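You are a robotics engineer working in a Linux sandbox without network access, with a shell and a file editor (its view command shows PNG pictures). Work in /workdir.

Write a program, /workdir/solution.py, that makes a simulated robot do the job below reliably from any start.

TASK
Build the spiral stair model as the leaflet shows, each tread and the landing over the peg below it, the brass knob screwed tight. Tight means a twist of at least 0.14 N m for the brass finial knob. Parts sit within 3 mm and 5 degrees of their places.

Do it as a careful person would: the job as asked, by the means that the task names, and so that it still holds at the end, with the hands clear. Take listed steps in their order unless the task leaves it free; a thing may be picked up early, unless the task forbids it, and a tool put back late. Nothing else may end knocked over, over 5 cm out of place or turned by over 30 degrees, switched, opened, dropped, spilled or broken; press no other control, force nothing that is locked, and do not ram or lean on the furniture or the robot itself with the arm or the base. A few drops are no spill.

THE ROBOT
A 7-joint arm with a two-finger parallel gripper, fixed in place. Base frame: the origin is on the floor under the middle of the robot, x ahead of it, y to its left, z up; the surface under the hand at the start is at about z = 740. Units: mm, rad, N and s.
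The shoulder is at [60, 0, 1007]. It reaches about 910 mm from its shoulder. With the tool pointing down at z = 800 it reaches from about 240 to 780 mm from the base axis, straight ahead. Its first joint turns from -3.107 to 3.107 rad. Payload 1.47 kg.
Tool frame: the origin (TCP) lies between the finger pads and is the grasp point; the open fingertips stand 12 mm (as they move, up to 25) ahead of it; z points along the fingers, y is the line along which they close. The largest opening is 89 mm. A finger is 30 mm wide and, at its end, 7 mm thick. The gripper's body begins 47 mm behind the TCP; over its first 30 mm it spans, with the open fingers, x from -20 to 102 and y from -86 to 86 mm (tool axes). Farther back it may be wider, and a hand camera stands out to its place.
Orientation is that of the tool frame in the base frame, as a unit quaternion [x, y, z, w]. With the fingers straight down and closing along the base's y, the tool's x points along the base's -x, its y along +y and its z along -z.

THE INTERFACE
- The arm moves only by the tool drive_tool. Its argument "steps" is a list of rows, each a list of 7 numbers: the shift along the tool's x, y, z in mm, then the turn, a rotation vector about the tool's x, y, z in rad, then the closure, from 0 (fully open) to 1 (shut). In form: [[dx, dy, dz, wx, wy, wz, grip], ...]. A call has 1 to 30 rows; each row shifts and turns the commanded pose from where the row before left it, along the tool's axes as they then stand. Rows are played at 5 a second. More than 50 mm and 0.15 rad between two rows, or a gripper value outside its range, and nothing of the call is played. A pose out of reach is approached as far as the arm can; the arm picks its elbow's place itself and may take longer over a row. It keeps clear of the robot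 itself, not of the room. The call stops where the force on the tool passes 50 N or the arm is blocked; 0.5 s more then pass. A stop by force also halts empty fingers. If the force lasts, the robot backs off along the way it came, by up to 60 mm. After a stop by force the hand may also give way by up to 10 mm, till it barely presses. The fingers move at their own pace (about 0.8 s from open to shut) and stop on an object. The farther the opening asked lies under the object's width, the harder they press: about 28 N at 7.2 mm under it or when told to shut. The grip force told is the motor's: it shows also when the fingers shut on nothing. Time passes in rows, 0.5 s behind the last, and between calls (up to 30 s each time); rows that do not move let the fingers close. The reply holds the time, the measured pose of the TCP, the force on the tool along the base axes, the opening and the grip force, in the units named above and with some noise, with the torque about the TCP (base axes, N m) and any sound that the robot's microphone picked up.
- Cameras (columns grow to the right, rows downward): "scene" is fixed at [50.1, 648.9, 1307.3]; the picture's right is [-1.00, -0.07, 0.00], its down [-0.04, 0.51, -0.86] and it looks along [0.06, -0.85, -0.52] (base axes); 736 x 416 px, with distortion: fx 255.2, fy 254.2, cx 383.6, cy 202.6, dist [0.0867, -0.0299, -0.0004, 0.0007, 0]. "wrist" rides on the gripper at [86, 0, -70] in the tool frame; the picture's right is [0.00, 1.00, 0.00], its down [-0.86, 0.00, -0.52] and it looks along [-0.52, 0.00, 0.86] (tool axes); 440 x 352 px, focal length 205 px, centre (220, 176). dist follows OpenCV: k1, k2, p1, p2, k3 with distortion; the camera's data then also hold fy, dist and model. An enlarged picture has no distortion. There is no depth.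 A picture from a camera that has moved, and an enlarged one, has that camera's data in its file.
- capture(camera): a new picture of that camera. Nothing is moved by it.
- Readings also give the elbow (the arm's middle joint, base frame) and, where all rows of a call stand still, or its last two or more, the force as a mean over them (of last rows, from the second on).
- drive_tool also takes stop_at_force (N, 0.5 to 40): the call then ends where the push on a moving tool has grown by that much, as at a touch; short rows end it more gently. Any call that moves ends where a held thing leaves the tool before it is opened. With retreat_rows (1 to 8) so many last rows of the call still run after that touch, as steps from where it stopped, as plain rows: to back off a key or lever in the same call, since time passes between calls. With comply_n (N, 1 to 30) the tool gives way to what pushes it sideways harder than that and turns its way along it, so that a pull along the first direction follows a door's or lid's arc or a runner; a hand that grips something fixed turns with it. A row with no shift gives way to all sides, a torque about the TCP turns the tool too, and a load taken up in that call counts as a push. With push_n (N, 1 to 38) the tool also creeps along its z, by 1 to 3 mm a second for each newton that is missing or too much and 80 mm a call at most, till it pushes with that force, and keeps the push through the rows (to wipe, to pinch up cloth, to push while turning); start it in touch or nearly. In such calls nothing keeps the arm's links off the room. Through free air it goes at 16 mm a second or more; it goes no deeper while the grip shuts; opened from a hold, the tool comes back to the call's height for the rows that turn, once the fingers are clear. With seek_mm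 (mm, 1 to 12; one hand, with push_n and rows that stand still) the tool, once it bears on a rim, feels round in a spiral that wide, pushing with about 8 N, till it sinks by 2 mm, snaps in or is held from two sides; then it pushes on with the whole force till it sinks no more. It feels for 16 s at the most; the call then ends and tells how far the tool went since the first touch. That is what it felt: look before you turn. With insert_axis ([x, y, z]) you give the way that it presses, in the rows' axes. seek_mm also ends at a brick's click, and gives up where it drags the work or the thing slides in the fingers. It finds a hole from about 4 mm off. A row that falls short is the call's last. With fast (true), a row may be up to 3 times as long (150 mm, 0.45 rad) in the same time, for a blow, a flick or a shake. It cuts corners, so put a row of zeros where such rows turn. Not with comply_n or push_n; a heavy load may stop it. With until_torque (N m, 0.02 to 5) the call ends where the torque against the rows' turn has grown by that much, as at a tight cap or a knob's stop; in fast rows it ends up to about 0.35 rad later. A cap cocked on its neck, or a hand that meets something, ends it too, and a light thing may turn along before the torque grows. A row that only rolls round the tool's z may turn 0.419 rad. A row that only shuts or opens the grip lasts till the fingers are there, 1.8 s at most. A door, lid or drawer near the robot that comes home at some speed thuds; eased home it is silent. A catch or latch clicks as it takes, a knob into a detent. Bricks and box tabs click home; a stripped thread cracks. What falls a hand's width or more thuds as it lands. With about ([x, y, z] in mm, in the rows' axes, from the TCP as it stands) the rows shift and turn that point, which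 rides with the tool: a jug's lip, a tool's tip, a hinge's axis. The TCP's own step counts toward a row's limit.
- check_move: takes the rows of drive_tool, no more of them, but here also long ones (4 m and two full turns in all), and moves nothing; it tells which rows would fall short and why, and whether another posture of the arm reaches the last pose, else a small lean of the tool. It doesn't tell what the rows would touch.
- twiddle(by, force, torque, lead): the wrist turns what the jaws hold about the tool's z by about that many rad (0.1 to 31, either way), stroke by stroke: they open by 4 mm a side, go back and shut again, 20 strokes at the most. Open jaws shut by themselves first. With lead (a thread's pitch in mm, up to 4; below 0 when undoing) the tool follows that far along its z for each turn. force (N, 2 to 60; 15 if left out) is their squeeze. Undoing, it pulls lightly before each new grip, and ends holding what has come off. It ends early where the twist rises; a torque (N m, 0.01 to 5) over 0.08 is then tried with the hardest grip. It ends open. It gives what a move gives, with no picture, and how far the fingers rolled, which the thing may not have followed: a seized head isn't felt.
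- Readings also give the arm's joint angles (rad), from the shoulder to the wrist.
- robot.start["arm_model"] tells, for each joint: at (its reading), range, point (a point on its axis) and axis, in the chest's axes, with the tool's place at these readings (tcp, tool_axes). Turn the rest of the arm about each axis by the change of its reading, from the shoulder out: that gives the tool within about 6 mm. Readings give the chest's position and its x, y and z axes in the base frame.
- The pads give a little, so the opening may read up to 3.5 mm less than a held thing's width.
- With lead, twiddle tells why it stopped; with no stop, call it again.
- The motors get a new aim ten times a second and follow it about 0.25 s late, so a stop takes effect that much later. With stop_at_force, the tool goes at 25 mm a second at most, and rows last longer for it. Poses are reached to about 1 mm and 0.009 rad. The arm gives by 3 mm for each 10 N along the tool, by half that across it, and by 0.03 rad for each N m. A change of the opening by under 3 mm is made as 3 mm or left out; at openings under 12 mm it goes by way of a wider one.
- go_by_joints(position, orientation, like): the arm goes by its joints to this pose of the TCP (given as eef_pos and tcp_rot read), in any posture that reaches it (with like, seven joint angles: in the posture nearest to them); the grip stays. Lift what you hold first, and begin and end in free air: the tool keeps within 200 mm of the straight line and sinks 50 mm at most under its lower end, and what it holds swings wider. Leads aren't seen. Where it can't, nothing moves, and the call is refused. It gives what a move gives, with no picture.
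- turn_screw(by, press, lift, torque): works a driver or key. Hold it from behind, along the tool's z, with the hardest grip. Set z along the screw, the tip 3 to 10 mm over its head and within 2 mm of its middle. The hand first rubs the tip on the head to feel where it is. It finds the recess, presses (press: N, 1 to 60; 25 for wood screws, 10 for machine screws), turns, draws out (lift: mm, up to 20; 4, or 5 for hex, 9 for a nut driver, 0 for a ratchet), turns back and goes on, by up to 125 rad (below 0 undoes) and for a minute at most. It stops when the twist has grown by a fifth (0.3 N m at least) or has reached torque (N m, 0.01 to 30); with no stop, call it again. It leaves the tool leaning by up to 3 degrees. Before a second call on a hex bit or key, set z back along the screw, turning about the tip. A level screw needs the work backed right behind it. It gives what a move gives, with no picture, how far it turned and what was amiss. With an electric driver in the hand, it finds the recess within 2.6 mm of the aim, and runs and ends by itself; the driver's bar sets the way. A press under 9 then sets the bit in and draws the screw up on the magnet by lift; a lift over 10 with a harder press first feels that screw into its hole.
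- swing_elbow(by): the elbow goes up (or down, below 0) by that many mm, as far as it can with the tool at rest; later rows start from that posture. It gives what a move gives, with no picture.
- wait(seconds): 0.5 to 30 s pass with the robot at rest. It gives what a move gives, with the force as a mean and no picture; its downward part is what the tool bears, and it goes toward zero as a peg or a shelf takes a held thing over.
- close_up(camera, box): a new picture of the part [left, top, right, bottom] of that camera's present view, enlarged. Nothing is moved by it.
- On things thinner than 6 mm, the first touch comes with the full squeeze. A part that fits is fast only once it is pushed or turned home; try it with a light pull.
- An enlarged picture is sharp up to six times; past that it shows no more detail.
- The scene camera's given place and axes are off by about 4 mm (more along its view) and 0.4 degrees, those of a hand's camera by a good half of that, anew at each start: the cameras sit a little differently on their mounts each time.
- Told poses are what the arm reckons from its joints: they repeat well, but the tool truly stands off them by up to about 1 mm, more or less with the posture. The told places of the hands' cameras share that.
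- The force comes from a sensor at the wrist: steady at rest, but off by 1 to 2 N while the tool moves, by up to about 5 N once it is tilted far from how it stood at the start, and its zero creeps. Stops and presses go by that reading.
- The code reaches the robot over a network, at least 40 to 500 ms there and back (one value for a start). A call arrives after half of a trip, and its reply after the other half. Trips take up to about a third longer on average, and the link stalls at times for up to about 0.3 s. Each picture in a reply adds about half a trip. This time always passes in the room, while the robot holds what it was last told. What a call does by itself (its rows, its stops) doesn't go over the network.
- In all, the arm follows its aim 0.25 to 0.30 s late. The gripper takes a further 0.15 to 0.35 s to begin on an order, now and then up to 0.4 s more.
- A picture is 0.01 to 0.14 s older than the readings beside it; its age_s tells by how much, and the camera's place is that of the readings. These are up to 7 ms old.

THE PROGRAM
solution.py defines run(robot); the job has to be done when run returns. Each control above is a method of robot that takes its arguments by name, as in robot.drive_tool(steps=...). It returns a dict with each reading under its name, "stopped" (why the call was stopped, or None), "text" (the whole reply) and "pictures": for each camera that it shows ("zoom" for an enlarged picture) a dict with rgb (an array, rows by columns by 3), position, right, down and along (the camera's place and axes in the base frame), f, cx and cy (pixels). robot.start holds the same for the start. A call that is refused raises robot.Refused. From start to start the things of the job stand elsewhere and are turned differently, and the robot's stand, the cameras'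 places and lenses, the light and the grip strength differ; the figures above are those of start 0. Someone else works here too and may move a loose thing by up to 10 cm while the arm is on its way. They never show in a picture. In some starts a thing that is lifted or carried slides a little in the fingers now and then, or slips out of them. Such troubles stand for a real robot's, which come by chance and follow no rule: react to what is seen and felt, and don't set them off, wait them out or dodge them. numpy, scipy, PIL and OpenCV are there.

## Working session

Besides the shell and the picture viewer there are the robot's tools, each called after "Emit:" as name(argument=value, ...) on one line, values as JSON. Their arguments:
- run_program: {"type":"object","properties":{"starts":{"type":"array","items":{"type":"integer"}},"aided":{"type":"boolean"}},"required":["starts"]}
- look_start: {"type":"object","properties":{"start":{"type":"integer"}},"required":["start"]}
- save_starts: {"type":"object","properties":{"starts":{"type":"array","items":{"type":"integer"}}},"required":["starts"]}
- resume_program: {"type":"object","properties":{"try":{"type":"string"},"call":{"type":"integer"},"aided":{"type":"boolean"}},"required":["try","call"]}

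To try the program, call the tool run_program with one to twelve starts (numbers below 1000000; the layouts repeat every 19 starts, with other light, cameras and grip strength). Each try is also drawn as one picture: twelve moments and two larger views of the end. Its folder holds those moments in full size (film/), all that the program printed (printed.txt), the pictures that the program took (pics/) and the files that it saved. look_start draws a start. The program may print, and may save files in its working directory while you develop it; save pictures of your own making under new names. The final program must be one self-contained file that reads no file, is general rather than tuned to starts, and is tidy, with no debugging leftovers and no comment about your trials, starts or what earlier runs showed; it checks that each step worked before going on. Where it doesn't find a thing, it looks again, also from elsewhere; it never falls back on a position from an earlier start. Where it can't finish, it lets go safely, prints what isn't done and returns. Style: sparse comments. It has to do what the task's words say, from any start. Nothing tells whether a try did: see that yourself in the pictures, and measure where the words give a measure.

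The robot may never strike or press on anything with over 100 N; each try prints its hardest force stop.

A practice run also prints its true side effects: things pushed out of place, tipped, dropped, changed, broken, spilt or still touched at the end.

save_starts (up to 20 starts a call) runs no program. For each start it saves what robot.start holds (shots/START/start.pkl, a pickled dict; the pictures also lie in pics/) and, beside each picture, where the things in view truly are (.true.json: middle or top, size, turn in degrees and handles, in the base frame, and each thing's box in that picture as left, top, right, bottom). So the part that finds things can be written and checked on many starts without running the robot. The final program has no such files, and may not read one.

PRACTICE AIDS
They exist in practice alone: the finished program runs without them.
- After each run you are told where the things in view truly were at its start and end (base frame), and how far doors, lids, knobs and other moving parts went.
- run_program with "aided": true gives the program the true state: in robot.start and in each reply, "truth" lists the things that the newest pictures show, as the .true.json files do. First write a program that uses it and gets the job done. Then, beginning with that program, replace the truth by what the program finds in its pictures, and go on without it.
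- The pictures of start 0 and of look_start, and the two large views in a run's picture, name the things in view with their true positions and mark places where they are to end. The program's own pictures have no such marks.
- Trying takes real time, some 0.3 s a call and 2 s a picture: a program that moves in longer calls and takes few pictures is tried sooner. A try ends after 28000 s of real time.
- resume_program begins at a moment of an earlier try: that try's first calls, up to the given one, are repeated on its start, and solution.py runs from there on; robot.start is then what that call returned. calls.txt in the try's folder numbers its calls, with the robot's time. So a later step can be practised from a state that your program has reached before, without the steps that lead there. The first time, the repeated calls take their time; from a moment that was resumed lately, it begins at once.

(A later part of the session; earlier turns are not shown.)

Emit:
run_program(starts=[5])

```text
start 5: the program ran to its end; ended at 32 s after 29 calls; force stops 0; side effects: none; picture: runs/011_start5/film.png
truly, at the start (base frame, mm): stair tread middle [621.0, 360.0, 751.0], turned -8.0 degrees; stair tread middle [553.0, -219.0, 751.0], turned -48.0 degrees; stair tread middle [384.0, 114.0, 751.0], turned 9.0 degrees; stair tread middle [413.0, -7.0, 751.0], turned 82.0 degrees; stair tread middle [758.0, 338.0, 751.0], turned 114.0 degrees; stair tread middle [517.0, -299.0, 751.0], turned 178.0 degrees; stair tread middle [504.0, 435.0, 751.0], turned -2.0 degrees; stair tread middle [740.0, -172.0, 751.0], turned 144.0 degrees; stair tread middle [401.0, 361.0, 751.0], turned -24.0 degrees; stair tread middle [728.0, 156.0, 751.0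], turned -103.0 degrees; stair tread middle [636.0, 203.0, 751.0], turned -50.0 degrees; stair tread middle [740.0, -19.0, 751.0], turned 59.0 degrees; stair landing middle [578.0, -83.0, 747.0], turned -108.0 degrees; newel sleeve middle [739.0, 469.0, 754.0], turned 1.0 degrees; brass finial knob middle [474.0, 116.0, 750.0], turned 74.0 degrees
truly, at the end (base frame, mm): stair tread middle [621.0, 360.0, 751.0], turned -8.0 degrees; stair tread middle [553.0, -219.0, 751.0], turned -48.0 degrees; stair tread middle [384.0, 114.0, 751.0], turned 9.0 degrees; stair tread middle [413.0, -7.0, 751.0], turned 82.0 degrees; stair tread middle [758.0, 338.0, 751.0], turned 114.0 degrees; stair tread middle [517.0, -299.0, 751.0], turned 178.0 degrees; stair tread middle [504.0, 435.0, 751.0], turned -2.0 degrees; stair tread middle [740.0, -172.0, 751.0], turned 144.0 degrees; stair tread middle [401.0, 361.0, 751.0], turned -24.0 degrees; stair tread middle [728.0, 156.0, 751.0], turned -103.0 degrees; stair tread middle [636.0, 203.0, 751.0], turned -50.0 degrees; stair tread middle [740.0, -19.0, 751.0], turned 59.0 degrees; stair landing middle [578.0, -83.0, 747.0], turned -108.0 degrees; brass finial knob middle [474.0, 116.0, 750.0], turned 74.0 degrees
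[604.83 100.46 754.18] 36.18604868833271 [ 1.34 -3.49 -0.63] [-5.7   2.93  1.57] klstttttttttttt
```

Emit:
run_program(starts=[0,1,2,3,4,6,7,8,9,10,11,12])

```text
start 0: the program ran to its end; ended at 37 s after 29 calls; force stops 0; side effects: none; picture: runs/012_start0/film.png
truly, at the start (base frame, mm): stair tread middle [539.0, 191.0, 751.0], turned 22.0 degrees; stair tread middle [518.0, -79.0, 751.0], turned 118.0 degrees; stair tread middle [711.0, 226.0, 751.0], turned -124.0 degrees; stair tread middle [454.0, -202.0, 751.0], turned 92.0 degrees; stair tread middle [449.0, 443.0, 751.0], turned -29.0 degrees; stair tread middle [471.0, 39.0, 751.0], turned 125.0 degrees; stair tread middle [470.0, 317.0, 751.0], turned 56.0 degrees; stair tread middle [738.0, -82.0, 751.0], turned 2.0 degrees; stair tread middle [580.0, 413.0, 751.0], turned -14.0 degrees; stair tread middle [715.0, -315.0, 751.0], turned -70.0 degrees; stair tread middle [580.0, 318.0, 751.0], turned 151.0 degrees; stair tread middle [627.0, -180.0, 751.0], turned 31.0 degrees; stair landing middle [547.0, -407.0, 747.0], turned 24.0 degrees; newel sleeve middle [740.0, 63.0, 754.0], turned -36.0 degrees; brass finial knob middle [687.0, 88.0, 750.0], turned 20.0 degrees
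truly, at the end (base frame, mm): stair tread middle [539.0, 191.0, 751.0], turned 22.0 degrees; stair tread middle [518.0, -79.0, 751.0], turned 118.0 degrees; stair tread middle [711.0, 226.0, 751.0], turned -124.0 degrees; stair tread middle [454.0, -202.0, 751.0], turned 92.0 degrees; stair tread middle [449.0, 443.0, 751.0], turned -29.0 degrees; stair tread middle [471.0, 39.0, 751.0], turned 125.0 degrees; stair tread middle [470.0, 317.0, 751.0], turned 56.0 degrees; stair tread middle [738.0, -82.0, 751.0], turned 2.0 degrees; stair tread middle [580.0, 413.0, 751.0], turned -14.0 degrees; stair tread middle [715.0, -315.0, 751.0], turned -70.0 degrees; stair tread middle [580.0, 318.0, 751.0], turned 151.0 degrees; stair tread middle [627.0, -180.0, 751.0], turned 31.0 degrees; stair landing middle [547.0, -407.0, 747.0], turned 24.0 degrees; newel sleeve middle [740.0, 63.0, 754.0], turned -36.0 degrees; brass finial knob middle [687.0, 88.0, 750.0], turned 20.0 degrees
[605.79  49.91 754.2 ] 35.948713611037135 [0.22 1.28 0.48] [-2.16 -0.54  0.41] klstttttttttttt

start 1: the program ran to its end; ended at 31 s after 29 calls; force stops 0; side effects: none; picture: runs/012_start1/film.png
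truly, at the start (base frame, mm): stair tread middle [742.0, 203.0, 751.0], turned -61.0 degrees; stair tread middle [702.0, -127.0, 751.0], turned 177.0 degrees; stair tread middle [501.0, -51.0, 751.0], turned -98.0 degrees; stair tread middle [500.0, -422.0, 751.0], turned -1.0 degrees; stair tread middle [693.0, 94.0, 751.0], turned 16.0 degrees; stair tread middle [463.0, -272.0, 751.0], turned 105.0 degrees; stair tread middle [516.0, 303.0, 751.0], turned 141.0 degrees; stair tread middle [613.0, -321.0, 751.0], turned 52.0 degrees; stair tread middle [439.0, 183.0, 751.0], turned 154.0 degrees; stair tread middle [546.0, -168.0, 751.0], turned 90.0 degrees; stair tread middle [407.0, 4.0, 751.0], turned -110.0 degrees; stair tread middle [733.0, -45.0, 751.0], turned 91.0 degrees; stair landing middle [745.0, -270.0, 747.0], turned 169.0 degrees; newel sleeve middle [821.0, 30.0, 754.0], turned 119.0 degrees; brass finial knob middle [597.0, 152.0, 750.0], turned 145.0 degrees
truly, at the end (base frame, mm): stair tread middle [742.0, 203.0, 751.0], turned -61.0 degrees; stair tread middle [702.0, -127.0, 751.0], turned 177.0 degrees; stair tread middle [501.0, -51.0, 751.0], turned -98.0 degrees; stair tread middle [500.0, -422.0, 751.0], turned -1.0 degrees; stair tread middle [693.0, 94.0, 751.0], turned 16.0 degrees; stair tread middle [463.0, -272.0, 751.0], turned 105.0 degrees; stair tread middle [516.0, 303.0, 751.0], turned 141.0 degrees; stair tread middle [613.0, -321.0, 751.0], turned 52.0 degrees; stair tread middle [439.0, 183.0, 751.0], turned 154.0 degrees; stair tread middle [546.0, -168.0, 751.0], turned 90.0 degrees; stair tread middle [407.0, 4.0, 751.0], turned -110.0 degrees; stair tread middle [733.0, -45.0, 751.0], turned 91.0 degrees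; stair landing middle [745.0, -270.0, 747.0], turned 169.0 degrees; newel sleeve middle [821.0, 30.0, 754.0], turned 119.0 degrees; brass finial knob middle [597.0, 152.0, 750.0], turned 145.0 degrees
[604.98 -50.75 755.1 ] 35.76791841192733 [-0.73  0.3   2.07] [-1.83  2.09 -1.7 ] klstttttttttttt

start 2: the program ran to its end; ended at 34 s after 29 calls; force stops 0; side effects: none; picture: runs/012_start2/film.png
truly, at the start (base frame, mm): stair tread middle [408.0, 82.0, 751.0], turned -11.0 degrees; stair tread middle [384.0, -38.0, 751.0], turned -89.0 degrees; stair tread middle [363.0, 402.0, 751.0], turned -147.0 degrees; stair tread middle [521.0, -184.0, 751.0], turned 47.0 degrees; stair tread middle [537.0, 325.0, 751.0], turned -75.0 degrees; stair tread middle [555.0, -48.0, 751.0], turned 119.0 degrees; stair tread middle [722.0, 126.0, 751.0], turned -42.0 degrees; stair tread middle [616.0, -286.0, 751.0], turned -137.0 degrees; stair tread middle [688.0, 305.0, 751.0], turned -167.0 degrees; stair tread middle [467.0, 174.0, 751.0], turned 26.0 degrees; stair tread middle [584.0, 485.0, 751.0], turned -59.0 degrees; stair tread middle [741.0, -191.0, 751.0], turned 136.0 degrees; stair landing middle [742.0, -14.0, 747.0], turned 64.0 degrees; newel sleeve middle [789.0, 198.0, 754.0], turned -88.0 degrees; brass finial knob middle [348.0, 307.0, 750.0], turned 3.0 degrees
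truly, at the end (base frame, mm): stair tread middle [408.0, 82.0, 751.0], turned -11.0 degrees; stair tread middle [384.0, -38.0, 751.0], turned -89.0 degrees; stair tread middle [363.0, 402.0, 751.0], turned -147.0 degrees; stair tread middle [521.0, -184.0, 751.0], turned 47.0 degrees; stair tread middle [537.0, 325.0, 751.0], turned -75.0 degrees; stair tread middle [555.0, -48.0, 751.0], turned 119.0 degrees; stair tread middle [722.0, 126.0, 751.0], turned -42.0 degrees; stair tread middle [616.0, -286.0, 751.0], turned -137.0 degrees; stair tread middle [688.0, 305.0, 751.0], turned -167.0 degrees; stair tread middle [467.0, 174.0, 751.0], turned 26.0 degrees; stair tread middle [584.0, 485.0, 751.0], turned -59.0 degrees; stair tread middle [741.0, -191.0, 751.0], turned 136.0 degrees; stair landing middle [742.0, -14.0, 747.0], turned 64.0 degrees; newel sleeve middle [789.0, 198.0, 754.0], turned -88.0 degrees; brass finial knob middle [348.0, 307.0, 750.0], turned 3.0 degrees
[603.69 150.12 754.75] 36.127991280927404 [-2.53 -1.55 -2.81] [-5.97  3.79 -1.12] klstttttttttttt

start 3: the program ran to its end; ended at 26 s after 29 calls; force stops 0; side effects: none; picture: runs/012_start3/film.png
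truly, at the start (base frame, mm): stair tread middle [413.0, 273.0, 751.0], turned 8.0 degrees; stair tread middle [384.0, 63.0, 751.0], turned 73.0 degrees; stair tread middle [432.0, 389.0, 751.0], turned -107.0 degrees; stair tread middle [570.0, -62.0, 751.0], turned -120.0 degrees; stair tread middle [684.0, 336.0, 751.0], turned -134.0 degrees; stair tread middle [520.0, 194.0, 751.0], turned -115.0 degrees; stair tread middle [565.0, 568.0, 751.0], turned 47.0 degrees; stair tread middle [787.0, 54.0, 751.0], turned -112.0 degrees; stair tread middle [580.0, 441.0, 751.0], turned 115.0 degrees; stair tread middle [536.0, 80.0, 751.0], turned -62.0 degrees; stair tread middle [695.0, 225.0, 751.0], turned -67.0 degrees; stair tread middle [730.0, -265.0, 751.0], turned 174.0 degrees; stair landing middle [763.0, -64.0, 747.0], turned -118.0 degrees; newel sleeve middle [683.0, 453.0, 754.0], turned 54.0 degrees; brass finial knob middle [686.0, 98.0, 750.0], turned 80.0 degrees
truly, at the end (base frame, mm): stair tread middle [413.0, 273.0, 751.0], turned 8.0 degrees; stair tread middle [384.0, 63.0, 751.0], turned 73.0 degrees; stair tread middle [432.0, 389.0, 751.0], turned -107.0 degrees; stair tread middle [570.0, -62.0, 751.0], turned -120.0 degrees; stair tread middle [684.0, 336.0, 751.0], turned -134.0 degrees; stair tread middle [520.0, 194.0, 751.0], turned -115.0 degrees; stair tread middle [565.0, 568.0, 751.0], turned 47.0 degrees; stair tread middle [787.0, 54.0, 751.0], turned -112.0 degrees; stair tread middle [580.0, 441.0, 751.0], turned 115.0 degrees; stair tread middle [536.0, 80.0, 751.0], turned -62.0 degrees; stair tread middle [695.0, 225.0, 751.0], turned -67.0 degrees; stair tread middle [730.0, -265.0, 751.0], turned 174.0 degrees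; stair landing middle [763.0, -64.0, 747.0], turned -118.0 degrees; newel sleeve middle [683.0, 453.0, 754.0], turned 54.0 degrees; brass finial knob middle [686.0, 98.0, 750.0], turned 80.0 degrees
[605.94 150.77 754.7 ] 35.63789473383248 [ 0.56 -0.64 -3.19] [-2.82  7.46 -2.88] klstttttttttttt

start 4: the program ran to its end; ended at 26 s after 26 calls; force stops 0; side effects: none; picture: runs/012_start4/film.png
truly, at the start (base frame, mm): stair tread middle [423.0, 624.0, 751.0], turned 27.0 degrees; stair tread middle [756.0, -27.0, 751.0], turned -150.0 degrees; stair tread middle [383.0, 456.0, 751.0], turned 14.0 degrees; stair tread middle [741.0, -122.0, 751.0], turned 24.0 degrees; stair tread middle [512.0, 426.0, 751.0], turned 12.0 degrees; stair tread middle [487.0, 120.0, 751.0], turned 16.0 degrees; stair tread middle [436.0, 195.0, 751.0], turned -19.0 degrees; stair tread middle [554.0, -100.0, 751.0], turned -88.0 degrees; stair tread middle [441.0, 293.0, 751.0], turned 151.0 degrees; stair tread middle [586.0, 3.0, 751.0], turned 147.0 degrees; stair tread middle [683.0, 324.0, 751.0], turned 128.0 degrees; stair tread middle [423.0, 18.0, 751.0], turned 58.0 degrees; stair landing middle [794.0, 165.0, 747.0], turned -61.0 degrees; newel sleeve middle [709.0, 211.0, 754.0], turned -109.0 degrees; brass finial knob middle [693.0, 446.0, 750.0], turned -143.0 degrees
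truly, at the end (base frame, mm): stair tread middle [423.0, 624.0, 751.0], turned 27.0 degrees; stair tread middle [756.0, -27.0, 751.0], turned -150.0 degrees; stair tread middle [383.0, 456.0, 751.0], turned 14.0 degrees; stair tread middle [741.0, -122.0, 751.0], turned 24.0 degrees; stair tread middle [512.0, 426.0, 751.0], turned 12.0 degrees; stair tread middle [487.0, 120.0, 751.0], turned 16.0 degrees; stair tread middle [436.0, 195.0, 751.0], turned -19.0 degrees; stair tread middle [554.0, -100.0, 751.0], turned -88.0 degrees; stair tread middle [441.0, 293.0, 751.0], turned 151.0 degrees; stair tread middle [586.0, 3.0, 751.0], turned 147.0 degrees; stair tread middle [683.0, 324.0, 751.0], turned 128.0 degrees; stair tread middle [423.0, 18.0, 751.0], turned 58.0 degrees; stair landing middle [794.0, 165.0, 747.0], turned -61.0 degrees; newel sleeve middle [709.0, 211.0, 754.0], turned -109.0 degrees; brass finial knob middle [693.0, 446.0, 750.0], turned -143.0 degrees
[605.45 198.72 755.04] 35.50147286986036 [ 0.81 -2.52  1.6 ] [ 0.19 -3.24  2.81] klstttttttttttt

start 6: the program ran to its end; ended at 35 s after 31 calls; force stops 0; side effects: none; picture: runs/012_start6/film.png
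truly, at the start (base frame, mm): stair tread middle [462.0, 55.0, 751.0], turned 105.0 degrees; stair tread middle [541.0, -232.0, 751.0], turned -166.0 degrees; stair tread middle [413.0, 257.0, 751.0], turned 179.0 degrees; stair tread middle [667.0, -259.0, 751.0], turned 165.0 degrees; stair tread middle [561.0, 332.0, 751.0], turned 121.0 degrees; stair tread middle [772.0, -374.0, 751.0], turned 160.0 degrees; stair tread middle [703.0, 53.0, 751.0], turned 165.0 degrees; stair tread middle [446.0, -77.0, 751.0], turned 49.0 degrees; stair tread middle [747.0, -108.0, 751.0], turned 125.0 degrees; stair tread middle [617.0, -353.0, 751.0], turned -102.0 degrees; stair tread middle [524.0, 212.0, 751.0], turned 114.0 degrees; stair tread middle [419.0, -381.0, 751.0], turned 119.0 degrees; stair landing middle [850.0, -185.0, 747.0], turned -110.0 degrees; newel sleeve middle [749.0, 304.0, 754.0], turned 143.0 degrees; brass finial knob middle [682.0, 397.0, 750.0], turned 81.0 degrees
truly, at the end (base frame, mm): stair tread middle [462.0, 55.0, 751.0], turned 105.0 degrees; stair tread middle [541.0, -232.0, 751.0], turned -166.0 degrees; stair tread middle [413.0, 257.0, 751.0], turned 179.0 degrees; stair tread middle [667.0, -259.0, 751.0], turned 165.0 degrees; stair tread middle [561.0, 332.0, 751.0], turned 121.0 degrees; stair tread middle [772.0, -374.0, 751.0], turned 160.0 degrees; stair tread middle [703.0, 53.0, 751.0], turned 165.0 degrees; stair tread middle [446.0, -77.0, 751.0], turned 49.0 degrees; stair tread middle [747.0, -108.0, 751.0], turned 125.0 degrees; stair tread middle [617.0, -353.0, 751.0], turned -102.0 degrees; stair tread middle [524.0, 212.0, 751.0], turned 114.0 degrees; stair tread middle [419.0, -381.0, 751.0], turned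 119.0 degrees; stair landing middle [850.0, -185.0, 747.0], turned -110.0 degrees; newel sleeve middle [749.0, 304.0, 754.0], turned 143.0 degrees; brass finial knob middle [682.0, 397.0, 750.0], turned 81.0 degrees
[604.54 -49.32 754.2 ] 36.17139372830433 [ 0.92 -1.58 -3.73] [-3.71 -0.07 -2.36] klstttttttttttt

start 7: the program ran to its end; ended at 27 s after 29 calls; force stops 0; side effects: none; picture: runs/012_start7/film.png
truly, at the start (base frame, mm): stair tread middle [732.0, 284.0, 751.0], turned -164.0 degrees; stair tread middle [482.0, 34.0, 751.0], turned -168.0 degrees; stair tread middle [504.0, 191.0, 751.0], turned 135.0 degrees; stair tread middle [549.0, -366.0, 751.0], turned 109.0 degrees; stair tread middle [569.0, 335.0, 751.0], turned 0.0 degrees; stair tread middle [573.0, -155.0, 751.0], turned -177.0 degrees; stair tread middle [617.0, 185.0, 751.0], turned -22.0 degrees; stair tread middle [354.0, -240.0, 751.0], turned -162.0 degrees; stair tread middle [402.0, 291.0, 751.0], turned 74.0 degrees; stair tread middle [758.0, -83.0, 751.0], turned 13.0 degrees; stair tread middle [756.0, 121.0, 751.0], turned 67.0 degrees; stair tread middle [413.0, -63.0, 751.0], turned -80.0 degrees; stair landing middle [869.0, -173.0, 747.0], turned 170.0 degrees; newel sleeve middle [664.0, 113.0, 754.0], turned -141.0 degrees; brass finial knob middle [661.0, 400.0, 750.0], turned 56.0 degrees
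truly, at the end (base frame, mm): stair tread middle [732.0, 284.0, 751.0], turned -164.0 degrees; stair tread middle [482.0, 34.0, 751.0], turned -168.0 degrees; stair tread middle [504.0, 191.0, 751.0], turned 135.0 degrees; stair tread middle [549.0, -366.0, 751.0], turned 109.0 degrees; stair tread middle [569.0, 335.0, 751.0], turned 0.0 degrees; stair tread middle [573.0, -155.0, 751.0], turned -177.0 degrees; stair tread middle [617.0, 185.0, 751.0], turned -22.0 degrees; stair tread middle [354.0, -240.0, 751.0], turned -162.0 degrees; stair tread middle [402.0, 291.0, 751.0], turned 74.0 degrees; stair tread middle [758.0, -83.0, 751.0], turned 13.0 degrees; stair tread middle [756.0, 121.0, 751.0], turned 67.0 degrees; stair tread middle [413.0, -63.0, 751.0], turned -80.0 degrees; stair landing middle [869.0, -173.0, 747.0], turned 170.0 degrees; newel sleeve middle [664.0, 113.0, 754.0], turned -141.0 degrees; brass finial knob middle [661.0, 400.0, 750.0], turned 56.0 degrees
[605.62  -1.64 754.68] 35.84185609131058 [ 2.12  0.32 -3.44] [-1.8   1.57 -0.91] klstttttttttttt

start 8: the program ran to its end; ended at 31 s after 29 calls; force stops 0; side effects: none; picture: runs/012_start8/film.png
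truly, at the start (base frame, mm): stair tread middle [578.0, 68.0, 751.0], turned 79.0 degrees; stair tread middle [686.0, -456.0, 751.0], turned -98.0 degrees; stair tread middle [542.0, 256.0, 751.0], turned -143.0 degrees; stair tread middle [336.0, -308.0, 751.0], turned 30.0 degrees; stair tread middle [675.0, 194.0, 751.0], turned -73.0 degrees; stair tread middle [584.0, -224.0, 751.0], turned -76.0 degrees; stair tread middle [496.0, 147.0, 751.0], turned -110.0 degrees; stair tread middle [837.0, -112.0, 751.0], turned 57.0 degrees; stair tread middle [702.0, 92.0, 751.0], turned 32.0 degrees; stair tread middle [742.0, -2.0, 751.0], turned 176.0 degrees; stair tread middle [791.0, 306.0, 751.0], turned -53.0 degrees; stair tread middle [477.0, -236.0, 751.0], turned 111.0 degrees; stair landing middle [680.0, -205.0, 747.0], turned -56.0 degrees; newel sleeve middle [787.0, 178.0, 754.0], turned -21.0 degrees; brass finial knob middle [512.0, -144.0, 750.0], turned -48.0 degrees
truly, at the end (base frame, mm): stair tread middle [578.0, 68.0, 751.0], turned 79.0 degrees; stair tread middle [686.0, -456.0, 751.0], turned -98.0 degrees; stair tread middle [542.0, 256.0, 751.0], turned -143.0 degrees; stair tread middle [336.0, -308.0, 751.0], turned 30.0 degrees; stair tread middle [675.0, 194.0, 751.0], turned -73.0 degrees; stair tread middle [584.0, -224.0, 751.0], turned -76.0 degrees; stair tread middle [496.0, 147.0, 751.0], turned -110.0 degrees; stair tread middle [837.0, -112.0, 751.0], turned 57.0 degrees; stair tread middle [702.0, 92.0, 751.0], turned 32.0 degrees; stair tread middle [742.0, -2.0, 751.0], turned 176.0 degrees; stair tread middle [791.0, 306.0, 751.0], turned -53.0 degrees; stair tread middle [477.0, -236.0, 751.0], turned 111.0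 degrees; stair landing middle [680.0, -205.0, 747.0], turned -56.0 degrees; newel sleeve middle [787.0, 178.0, 754.0], turned -21.0 degrees; brass finial knob middle [512.0, -144.0, 750.0], turned -48.0 degrees
[604.89 -49.68 754.32] 36.02323546313524 [-0.06  1.59 -1.6 ] [ 1.5   5.08 -5.91] klstttttttttttt

start 9: the program ran to its end; ended at 33 s after 29 calls; force stops 0; side effects: none; picture: runs/012_start9/film.png
truly, at the start (base frame, mm): stair tread middle [454.0, 34.0, 751.0], turned -148.0 degrees; stair tread middle [444.0, 183.0, 751.0], turned 111.0 degrees; stair tread middle [382.0, 336.0, 751.0], turned 61.0 degrees; stair tread middle [374.0, -49.0, 751.0], turned 86.0 degrees; stair tread middle [562.0, 240.0, 751.0], turned 84.0 degrees; stair tread middle [670.0, -93.0, 751.0], turned -178.0 degrees; stair tread middle [536.0, 354.0, 751.0], turned 48.0 degrees; stair tread middle [823.0, -96.0, 751.0], turned 142.0 degrees; stair tread middle [737.0, 283.0, 751.0], turned 154.0 degrees; stair tread middle [780.0, 57.0, 751.0], turned 90.0 degrees; stair tread middle [676.0, 181.0, 751.0], turned 104.0 degrees; stair tread middle [487.0, -157.0, 751.0], turned -84.0 degrees; stair landing middle [686.0, 25.0, 747.0], turned -141.0 degrees; newel sleeve middle [745.0, 138.0, 754.0], turned 90.0 degrees; brass finial knob middle [684.0, 401.0, 750.0], turned 60.0 degrees
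truly, at the end (base frame, mm): stair tread middle [454.0, 34.0, 751.0], turned -148.0 degrees; stair tread middle [444.0, 183.0, 751.0], turned 111.0 degrees; stair tread middle [382.0, 336.0, 751.0], turned 61.0 degrees; stair tread middle [374.0, -49.0, 751.0], turned 86.0 degrees; stair tread middle [562.0, 240.0, 751.0], turned 84.0 degrees; stair tread middle [670.0, -93.0, 751.0], turned -178.0 degrees; stair tread middle [536.0, 354.0, 751.0], turned 48.0 degrees; stair tread middle [823.0, -96.0, 751.0], turned 142.0 degrees; stair tread middle [737.0, 283.0, 751.0], turned 154.0 degrees; stair tread middle [780.0, 57.0, 751.0], turned 90.0 degrees; stair tread middle [676.0, 181.0, 751.0], turned 104.0 degrees; stair tread middle [487.0, -157.0, 751.0], turned -84.0 degrees; stair landing middle [686.0, 25.0, 747.0], turned -141.0 degrees; newel sleeve middle [745.0, 138.0, 754.0], turned 90.0 degrees; brass finial knob middle [684.0, 401.0, 750.0], turned 60.0 degrees
[604.38  99.69 754.4 ] 35.973301342909544 [-0.43 -1.45 -0.45] [-2.73  2.73 -1.06] klstttttttttttt

start 10: the program ran to its end; ended at 27 s after 29 calls; force stops 0; side effects: none; picture: runs/012_start10/film.png
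truly, at the start (base frame, mm): stair tread middle [418.0, 67.0, 751.0], turned 150.0 degrees; stair tread middle [412.0, -200.0, 751.0], turned 10.0 degrees; stair tread middle [504.0, 350.0, 751.0], turned -13.0 degrees; stair tread middle [618.0, -81.0, 751.0], turned 85.0 degrees; stair tread middle [766.0, 346.0, 751.0], turned 89.0 degrees; stair tread middle [429.0, -39.0, 751.0], turned 165.0 degrees; stair tread middle [517.0, 245.0, 751.0], turned -61.0 degrees; stair tread middle [727.0, 201.0, 751.0], turned 80.0 degrees; stair tread middle [630.0, 294.0, 751.0], turned -161.0 degrees; stair tread middle [625.0, -199.0, 751.0], turned -120.0 degrees; stair tread middle [683.0, 475.0, 751.0], turned 130.0 degrees; stair tread middle [745.0, -59.0, 751.0], turned 156.0 degrees; stair landing middle [549.0, -70.0, 747.0], turned 91.0 degrees; newel sleeve middle [697.0, 72.0, 754.0], turned -36.0 degrees; brass finial knob middle [581.0, 545.0, 750.0], turned 103.0 degrees
truly, at the end (base frame, mm): stair tread middle [418.0, 67.0, 751.0], turned 150.0 degrees; stair tread middle [412.0, -200.0, 751.0], turned 10.0 degrees; stair tread middle [504.0, 350.0, 751.0], turned -13.0 degrees; stair tread middle [618.0, -81.0, 751.0], turned 85.0 degrees; stair tread middle [766.0, 346.0, 751.0], turned 89.0 degrees; stair tread middle [429.0, -39.0, 751.0], turned 165.0 degrees; stair tread middle [517.0, 245.0, 751.0], turned -61.0 degrees; stair tread middle [727.0, 201.0, 751.0], turned 80.0 degrees; stair tread middle [630.0, 294.0, 751.0], turned -161.0 degrees; stair tread middle [625.0, -199.0, 751.0], turned -120.0 degrees; stair tread middle [683.0, 475.0, 751.0], turned 130.0 degrees; stair tread middle [745.0, -59.0, 751.0], turned 156.0 degrees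; stair landing middle [549.0, -70.0, 747.0], turned 91.0 degrees; newel sleeve middle [697.0, 72.0, 754.0], turned -36.0 degrees; brass finial knob middle [581.0, 545.0, 750.0], turned 103.0 degrees
[604.57  99.91 754.02] 36.03867895728632 [-0.2  -0.15 -2.75] [-3.07  1.96 -1.4 ] klstttttttttttt

start 11: the program ran to its end; ended at 31 s after 30 calls; force stops 0; side effects: none; picture: runs/012_start11/film.png
truly, at the start (base frame, mm): stair tread middle [471.0, 61.0, 751.0], turned 10.0 degrees; stair tread middle [525.0, -233.0, 751.0], turned 18.0 degrees; stair tread middle [513.0, 220.0, 751.0], turned 111.0 degrees; stair tread middle [352.0, -33.0, 751.0], turned 46.0 degrees; stair tread middle [775.0, 362.0, 751.0], turned -145.0 degrees; stair tread middle [661.0, -328.0, 751.0], turned -1.0 degrees; stair tread middle [726.0, 55.0, 751.0], turned 68.0 degrees; stair tread middle [528.0, -384.0, 751.0], turned -83.0 degrees; stair tread middle [481.0, 121.0, 751.0], turned -168.0 degrees; stair tread middle [481.0, -83.0, 751.0], turned -14.0 degrees; stair tread middle [382.0, 186.0, 751.0], turned 81.0 degrees; stair tread middle [698.0, -128.0, 751.0], turned 97.0 degrees; stair landing middle [797.0, -118.0, 747.0], turned 57.0 degrees; newel sleeve middle [618.0, 368.0, 754.0], turned -89.0 degrees; brass finial knob middle [592.0, 250.0, 750.0], turned 76.0 degrees
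truly, at the end (base frame, mm): stair tread middle [471.0, 61.0, 751.0], turned 10.0 degrees; stair tread middle [525.0, -233.0, 751.0], turned 18.0 degrees; stair tread middle [513.0, 220.0, 751.0], turned 111.0 degrees; stair tread middle [352.0, -33.0, 751.0], turned 46.0 degrees; stair tread middle [775.0, 362.0, 751.0], turned -145.0 degrees; stair tread middle [661.0, -328.0, 751.0], turned -1.0 degrees; stair tread middle [726.0, 55.0, 751.0], turned 68.0 degrees; stair tread middle [528.0, -384.0, 751.0], turned -83.0 degrees; stair tread middle [481.0, 121.0, 751.0], turned -168.0 degrees; stair tread middle [481.0, -83.0, 751.0], turned -14.0 degrees; stair tread middle [382.0, 186.0, 751.0], turned 81.0 degrees; stair tread middle [698.0, -128.0, 751.0], turned 97.0 degrees; stair landing middle [797.0, -118.0, 747.0], turned 57.0 degrees; newel sleeve middle [618.0, 368.0, 754.0], turned -89.0 degrees; brass finial knob middle [592.0, 250.0, 750.0], turned 76.0 degrees
[604.31  50.55 754.6 ] 36.100559403850404 [-1.39 -1.26  1.44] [-0.23  2.01  5.78] klstttttttttttt

start 12: the program ran to its end; ended at 32 s after 29 calls; force stops 0; side effects: none; picture: runs/012_start12/film.png
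truly, at the start (base frame, mm): stair tread middle [809.0, 64.0, 751.0], turned -33.0 degrees; stair tread middle [490.0, -140.0, 751.0], turned -7.0 degrees; stair tread middle [395.0, 95.0, 751.0], turned -2.0 degrees; stair tread middle [508.0, 60.0, 751.0], turned 117.0 degrees; stair tread middle [764.0, 174.0, 751.0], turned 9.0 degrees; stair tread middle [824.0, -125.0, 751.0], turned -72.0 degrees; stair tread middle [613.0, 402.0, 751.0], turned -164.0 degrees; stair tread middle [410.0, -53.0, 751.0], turned 135.0 degrees; stair tread middle [657.0, 279.0, 751.0], turned 173.0 degrees; stair tread middle [693.0, -38.0, 751.0], turned 11.0 degrees; stair tread middle [421.0, 375.0, 751.0], turned 29.0 degrees; stair tread middle [659.0, -171.0, 751.0], turned 151.0 degrees; stair landing middle [469.0, -232.0, 747.0], turned 172.0 degrees; newel sleeve middle [663.0, 193.0, 754.0], turned -38.0 degrees; brass finial knob middle [744.0, 232.0, 750.0], turned 8.0 degrees
truly, at the end (base frame, mm): stair tread middle [809.0, 64.0, 751.0], turned -33.0 degrees; stair tread middle [490.0, -140.0, 751.0], turned -7.0 degrees; stair tread middle [395.0, 95.0, 751.0], turned -2.0 degrees; stair tread middle [508.0, 60.0, 751.0], turned 117.0 degrees; stair tread middle [764.0, 174.0, 751.0], turned 9.0 degrees; stair tread middle [824.0, -125.0, 751.0], turned -72.0 degrees; stair tread middle [613.0, 402.0, 751.0], turned -164.0 degrees; stair tread middle [410.0, -53.0, 751.0], turned 135.0 degrees; stair tread middle [657.0, 279.0, 751.0], turned 173.0 degrees; stair tread middle [693.0, -38.0, 751.0], turned 11.0 degrees; stair tread middle [421.0, 375.0, 751.0], turned 29.0 degrees; stair tread middle [659.0, -171.0, 751.0], turned 151.0 degrees; stair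 landing middle [469.0, -232.0, 747.0], turned 172.0 degrees; newel sleeve middle [663.0, 193.0, 754.0], turned -38.0 degrees; brass finial knob middle [744.0, 232.0, 750.0], turned 8.0 degrees
[604.77  99.78 754.51] 35.931851100954646 [-1.23 -2.43 -5.2 ] [-0.67 -0.05 -0.19] klstttttttttttt
```

Emit:
run_program(starts=[13,14,15,16,17,18])

```text
start 13: the program ran to its end; ended at 31 s after 29 calls; force stops 0; side effects: none; picture: runs/013_start13/film.png
truly, at the start (base frame, mm): stair tread middle [780.0, 105.0, 751.0], turned -99.0 degrees; stair tread middle [798.0, -243.0, 751.0], turned -134.0 degrees; stair tread middle [717.0, 9.0, 751.0], turned 16.0 degrees; stair tread middle [493.0, -120.0, 751.0], turned 176.0 degrees; stair tread middle [472.0, 7.0, 751.0], turned -76.0 degrees; stair tread middle [876.0, -111.0, 751.0], turned 48.0 degrees; stair tread middle [401.0, 334.0, 751.0], turned 38.0 degrees; stair tread middle [572.0, -222.0, 751.0], turned 155.0 degrees; stair tread middle [562.0, 229.0, 751.0], turned 16.0 degrees; stair tread middle [447.0, -397.0, 751.0], turned 67.0 degrees; stair tread middle [643.0, 398.0, 751.0], turned -141.0 degrees; stair tread middle [577.0, -321.0, 751.0], turned 55.0 degrees; stair landing middle [725.0, -133.0, 747.0], turned -7.0 degrees; newel sleeve middle [646.0, 135.0, 754.0], turned 90.0 degrees; brass finial knob middle [764.0, 251.0, 750.0], turned -66.0 degrees
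truly, at the end (base frame, mm): stair tread middle [780.0, 105.0, 751.0], turned -99.0 degrees; stair tread middle [798.0, -243.0, 751.0], turned -134.0 degrees; stair tread middle [717.0, 9.0, 751.0], turned 16.0 degrees; stair tread middle [493.0, -120.0, 751.0], turned 176.0 degrees; stair tread middle [472.0, 7.0, 751.0], turned -76.0 degrees; stair tread middle [876.0, -111.0, 751.0], turned 48.0 degrees; stair tread middle [401.0, 334.0, 751.0], turned 38.0 degrees; stair tread middle [572.0, -222.0, 751.0], turned 155.0 degrees; stair tread middle [562.0, 229.0, 751.0], turned 16.0 degrees; stair tread middle [447.0, -397.0, 751.0], turned 67.0 degrees; stair tread middle [643.0, 398.0, 751.0], turned -141.0 degrees; stair tread middle [577.0, -321.0, 751.0], turned 55.0 degrees; stair landing middle [725.0, -133.0, 747.0], turned -7.0 degrees; newel sleeve middle [646.0, 135.0, 754.0], turned 90.0 degrees; brass finial knob middle [764.0, 251.0, 750.0], turned -66.0 degrees
[604.94 -50.96 754.12] 35.908391902314754 [0.89 0.21 0.32] [-0.55 -2.07 -4.73] klstttttttttttt

start 14: the program ran to its end; ended at 34 s after 29 calls; force stops 0; side effects: none; picture: runs/013_start14/film.png
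truly, at the start (base frame, mm): stair tread middle [468.0, 117.0, 751.0], turned -96.0 degrees; stair tread middle [723.0, 117.0, 751.0], turned 44.0 degrees; stair tread middle [501.0, 232.0, 751.0], turned -6.0 degrees; stair tread middle [353.0, -206.0, 751.0], turned -46.0 degrees; stair tread middle [593.0, 452.0, 751.0], turned 32.0 degrees; stair tread middle [720.0, -116.0, 751.0], turned 84.0 degrees; stair tread middle [677.0, 275.0, 751.0], turned -138.0 degrees; stair tread middle [348.0, -33.0, 751.0], turned -129.0 degrees; stair tread middle [745.0, 511.0, 751.0], turned 102.0 degrees; stair tread middle [497.0, -29.0, 751.0], turned 3.0 degrees; stair tread middle [581.0, 348.0, 751.0], turned -63.0 degrees; stair tread middle [605.0, -92.0, 751.0], turned -57.0 degrees; stair landing middle [758.0, 7.0, 747.0], turned 160.0 degrees; newel sleeve middle [591.0, 609.0, 754.0], turned -25.0 degrees; brass finial knob middle [468.0, 393.0, 750.0], turned -123.0 degrees
truly, at the end (base frame, mm): stair tread middle [468.0, 117.0, 751.0], turned -96.0 degrees; stair tread middle [723.0, 117.0, 751.0], turned 44.0 degrees; stair tread middle [501.0, 232.0, 751.0], turned -6.0 degrees; stair tread middle [353.0, -206.0, 751.0], turned -46.0 degrees; stair tread middle [593.0, 452.0, 751.0], turned 32.0 degrees; stair tread middle [720.0, -116.0, 751.0], turned 84.0 degrees; stair tread middle [677.0, 275.0, 751.0], turned -138.0 degrees; stair tread middle [348.0, -33.0, 751.0], turned -129.0 degrees; stair tread middle [745.0, 511.0, 751.0], turned 102.0 degrees; stair tread middle [497.0, -29.0, 751.0], turned 3.0 degrees; stair tread middle [581.0, 348.0, 751.0], turned -63.0 degrees; stair tread middle [605.0, -92.0, 751.0], turned -57.0 degrees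; stair landing middle [758.0, 7.0, 747.0], turned 160.0 degrees; newel sleeve middle [591.0, 609.0, 754.0], turned -25.0 degrees; brass finial knob middle [468.0, 393.0, 750.0], turned -123.0 degrees
[605.28 149.39 754.16] 36.100091207892326 [ 2.82 -0.74 -5.25] [-2.52 -0.08 -1.11] klstttttttttttt

start 15: the program ran to its end; ended at 27 s after 29 calls; force stops 0; side effects: none; picture: runs/013_start15/film.png
truly, at the start (base frame, mm): stair tread middle [409.0, 122.0, 751.0], turned 65.0 degrees; stair tread middle [722.0, -37.0, 751.0], turned 64.0 degrees; stair tread middle [698.0, 464.0, 751.0], turned 69.0 degrees; stair tread middle [353.0, 10.0, 751.0], turned -90.0 degrees; stair tread middle [517.0, 269.0, 751.0], turned 176.0 degrees; stair tread middle [502.0, 74.0, 751.0], turned 115.0 degrees; stair tread middle [416.0, 547.0, 751.0], turned 94.0 degrees; stair tread middle [463.0, -82.0, 751.0], turned -63.0 degrees; stair tread middle [714.0, 271.0, 751.0], turned -24.0 degrees; stair tread middle [764.0, 172.0, 751.0], turned -144.0 degrees; stair tread middle [547.0, 382.0, 751.0], turned 134.0 degrees; stair tread middle [675.0, -228.0, 751.0], turned 75.0 degrees; stair landing middle [882.0, -2.0, 747.0], turned 34.0 degrees; newel sleeve middle [654.0, 378.0, 754.0], turned 155.0 degrees; brass finial knob middle [776.0, 474.0, 750.0], turned -93.0 degrees
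truly, at the end (base frame, mm): stair tread middle [409.0, 122.0, 751.0], turned 65.0 degrees; stair tread middle [722.0, -37.0, 751.0], turned 64.0 degrees; stair tread middle [698.0, 464.0, 751.0], turned 69.0 degrees; stair tread middle [353.0, 10.0, 751.0], turned -90.0 degrees; stair tread middle [517.0, 269.0, 751.0], turned 176.0 degrees; stair tread middle [502.0, 74.0, 751.0], turned 115.0 degrees; stair tread middle [416.0, 547.0, 751.0], turned 94.0 degrees; stair tread middle [463.0, -82.0, 751.0], turned -63.0 degrees; stair tread middle [714.0, 271.0, 751.0], turned -24.0 degrees; stair tread middle [764.0, 172.0, 751.0], turned -144.0 degrees; stair tread middle [547.0, 382.0, 751.0], turned 134.0 degrees; stair tread middle [675.0, -228.0, 751.0], turned 75.0 degrees; stair landing middle [882.0, -2.0, 747.0], turned 34.0 degrees; newel sleeve middle [654.0, 378.0, 754.0], turned 155.0 degrees; brass finial knob middle [776.0, 474.0, 750.0], turned -93.0 degrees
[604.93 150.   753.52] 36.29074608112508 [-1.23 -0.76 -2.09] [ 0.29  0.3  -0.67] klstttttttttttt

start 16: the program ran to its end; ended at 27 s after 29 calls; force stops 0; side effects: none; picture: runs/013_start16/film.png
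truly, at the start (base frame, mm): stair tread middle [373.0, 250.0, 751.0], turned -143.0 degrees; stair tread middle [784.0, -87.0, 751.0], turned 94.0 degrees; stair tread middle [639.0, 280.0, 751.0], turned 3.0 degrees; stair tread middle [594.0, -87.0, 751.0], turned 177.0 degrees; stair tread middle [378.0, -44.0, 751.0], turned -87.0 degrees; stair tread middle [472.0, -23.0, 751.0], turned 18.0 degrees; stair tread middle [470.0, 476.0, 751.0], turned 17.0 degrees; stair tread middle [569.0, -291.0, 751.0], turned 55.0 degrees; stair tread middle [767.0, 27.0, 751.0], turned 64.0 degrees; stair tread middle [718.0, 155.0, 751.0], turned -7.0 degrees; stair tread middle [791.0, 305.0, 751.0], turned -178.0 degrees; stair tread middle [686.0, -326.0, 751.0], turned 111.0 degrees; stair landing middle [827.0, -249.0, 747.0], turned -167.0 degrees; newel sleeve middle [621.0, 366.0, 754.0], turned 178.0 degrees; brass finial knob middle [663.0, 218.0, 750.0], turned 159.0 degrees
truly, at the end (base frame, mm): stair tread middle [373.0, 250.0, 751.0], turned -143.0 degrees; stair tread middle [784.0, -87.0, 751.0], turned 94.0 degrees; stair tread middle [639.0, 280.0, 751.0], turned 3.0 degrees; stair tread middle [594.0, -87.0, 751.0], turned 177.0 degrees; stair tread middle [378.0, -44.0, 751.0], turned -87.0 degrees; stair tread middle [472.0, -23.0, 751.0], turned 18.0 degrees; stair tread middle [470.0, 476.0, 751.0], turned 17.0 degrees; stair tread middle [569.0, -291.0, 751.0], turned 55.0 degrees; stair tread middle [767.0, 27.0, 751.0], turned 64.0 degrees; stair tread middle [718.0, 155.0, 751.0], turned -7.0 degrees; stair tread middle [791.0, 305.0, 751.0], turned -178.0 degrees; stair tread middle [686.0, -326.0, 751.0], turned 111.0 degrees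; stair landing middle [827.0, -249.0, 747.0], turned -167.0 degrees; newel sleeve middle [621.0, 366.0, 754.0], turned 178.0 degrees; brass finial knob middle [663.0, 218.0, 750.0], turned 159.0 degrees
[605.5   49.72 754.69] 35.95994821396971 [-3.   -0.46 -1.62] [ 3.04 -4.71  2.51] klstttttttttttt

start 17: the program ran to its end; ended at 28 s after 29 calls; force stops 0; side effects: none; picture: runs/013_start17/film.png
truly, at the start (base frame, mm): stair tread middle [819.0, 51.0, 751.0], turned -6.0 degrees; stair tread middle [689.0, 197.0, 751.0], turned -59.0 degrees; stair tread middle [464.0, 437.0, 751.0], turned -39.0 degrees; stair tread middle [636.0, -51.0, 751.0], turned 60.0 degrees; stair tread middle [599.0, 553.0, 751.0], turned 159.0 degrees; stair tread middle [773.0, -71.0, 751.0], turned 42.0 degrees; stair tread middle [502.0, 237.0, 751.0], turned -12.0 degrees; stair tread middle [480.0, -26.0, 751.0], turned 87.0 degrees; stair tread middle [492.0, 325.0, 751.0], turned -75.0 degrees; stair tread middle [460.0, -263.0, 751.0], turned 79.0 degrees; stair tread middle [663.0, 392.0, 751.0], turned -8.0 degrees; stair tread middle [656.0, -169.0, 751.0], turned 77.0 degrees; stair landing middle [421.0, 141.0, 747.0], turned 179.0 degrees; newel sleeve middle [718.0, 97.0, 754.0], turned 79.0 degrees; brass finial knob middle [809.0, 135.0, 750.0], turned 96.0 degrees
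truly, at the end (base frame, mm): stair tread middle [819.0, 51.0, 751.0], turned -6.0 degrees; stair tread middle [689.0, 197.0, 751.0], turned -59.0 degrees; stair tread middle [464.0, 437.0, 751.0], turned -39.0 degrees; stair tread middle [636.0, -51.0, 751.0], turned 60.0 degrees; stair tread middle [599.0, 553.0, 751.0], turned 159.0 degrees; stair tread middle [773.0, -71.0, 751.0], turned 42.0 degrees; stair tread middle [502.0, 237.0, 751.0], turned -12.0 degrees; stair tread middle [480.0, -26.0, 751.0], turned 87.0 degrees; stair tread middle [492.0, 325.0, 751.0], turned -75.0 degrees; stair tread middle [460.0, -263.0, 751.0], turned 79.0 degrees; stair tread middle [663.0, 392.0, 751.0], turned -8.0 degrees; stair tread middle [656.0, -169.0, 751.0], turned 77.0 degrees; stair landing middle [421.0, 141.0, 747.0], turned 179.0 degrees; newel sleeve middle [718.0, 97.0, 754.0], turned 79.0 degrees; brass finial knob middle [809.0, 135.0, 750.0], turned 96.0 degrees
[604.55 149.47 754.92] 35.86981980654596 [-0.08 -0.57  2.3 ] [-3.35 -4.22 -1.02] klstttttttttttt

start 18: the program ran to its end; ended at 29 s after 29 calls; force stops 0; side effects: none; picture: runs/013_start18/film.png
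truly, at the start (base frame, mm): stair tread middle [671.0, 255.0, 751.0], turned -105.0 degrees; stair tread middle [486.0, 5.0, 751.0], turned 105.0 degrees; stair tread middle [345.0, 197.0, 751.0], turned -85.0 degrees; stair tread middle [606.0, -218.0, 751.0], turned 97.0 degrees; stair tread middle [568.0, 256.0, 751.0], turned 87.0 degrees; stair tread middle [754.0, 124.0, 751.0], turned -122.0 degrees; stair tread middle [474.0, 457.0, 751.0], turned 148.0 degrees; stair tread middle [654.0, -390.0, 751.0], turned -126.0 degrees; stair tread middle [838.0, 164.0, 751.0], turned -114.0 degrees; stair tread middle [510.0, -156.0, 751.0], turned -73.0 degrees; stair tread middle [799.0, 440.0, 751.0], turned -98.0 degrees; stair tread middle [789.0, -22.0, 751.0], turned -178.0 degrees; stair landing middle [848.0, -195.0, 747.0], turned -131.0 degrees; newel sleeve middle [441.0, 100.0, 754.0], turned 95.0 degrees; brass finial knob middle [650.0, 407.0, 750.0], turned -79.0 degrees
truly, at the end (base frame, mm): stair tread middle [671.0, 255.0, 751.0], turned -105.0 degrees; stair tread middle [486.0, 5.0, 751.0], turned 105.0 degrees; stair tread middle [345.0, 197.0, 751.0], turned -85.0 degrees; stair tread middle [606.0, -218.0, 751.0], turned 97.0 degrees; stair tread middle [568.0, 256.0, 751.0], turned 87.0 degrees; stair tread middle [754.0, 124.0, 751.0], turned -122.0 degrees; stair tread middle [474.0, 457.0, 751.0], turned 148.0 degrees; stair tread middle [654.0, -390.0, 751.0], turned -126.0 degrees; stair tread middle [838.0, 164.0, 751.0], turned -114.0 degrees; stair tread middle [510.0, -156.0, 751.0], turned -73.0 degrees; stair tread middle [799.0, 440.0, 751.0], turned -98.0 degrees; stair tread middle [789.0, -22.0, 751.0], turned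 -178.0 degrees; stair landing middle [848.0, -195.0, 747.0], turned -131.0 degrees; newel sleeve middle [441.0, 100.0, 754.0], turned 95.0 degrees; brass finial knob middle [650.0, 407.0, 750.0], turned -79.0 degrees
[604.71  50.07 755.07] 35.92865804168026 [ 0.1  -1.1  -0.72] [ 1.89  1.11 -0.71] kltttttttttttt
```

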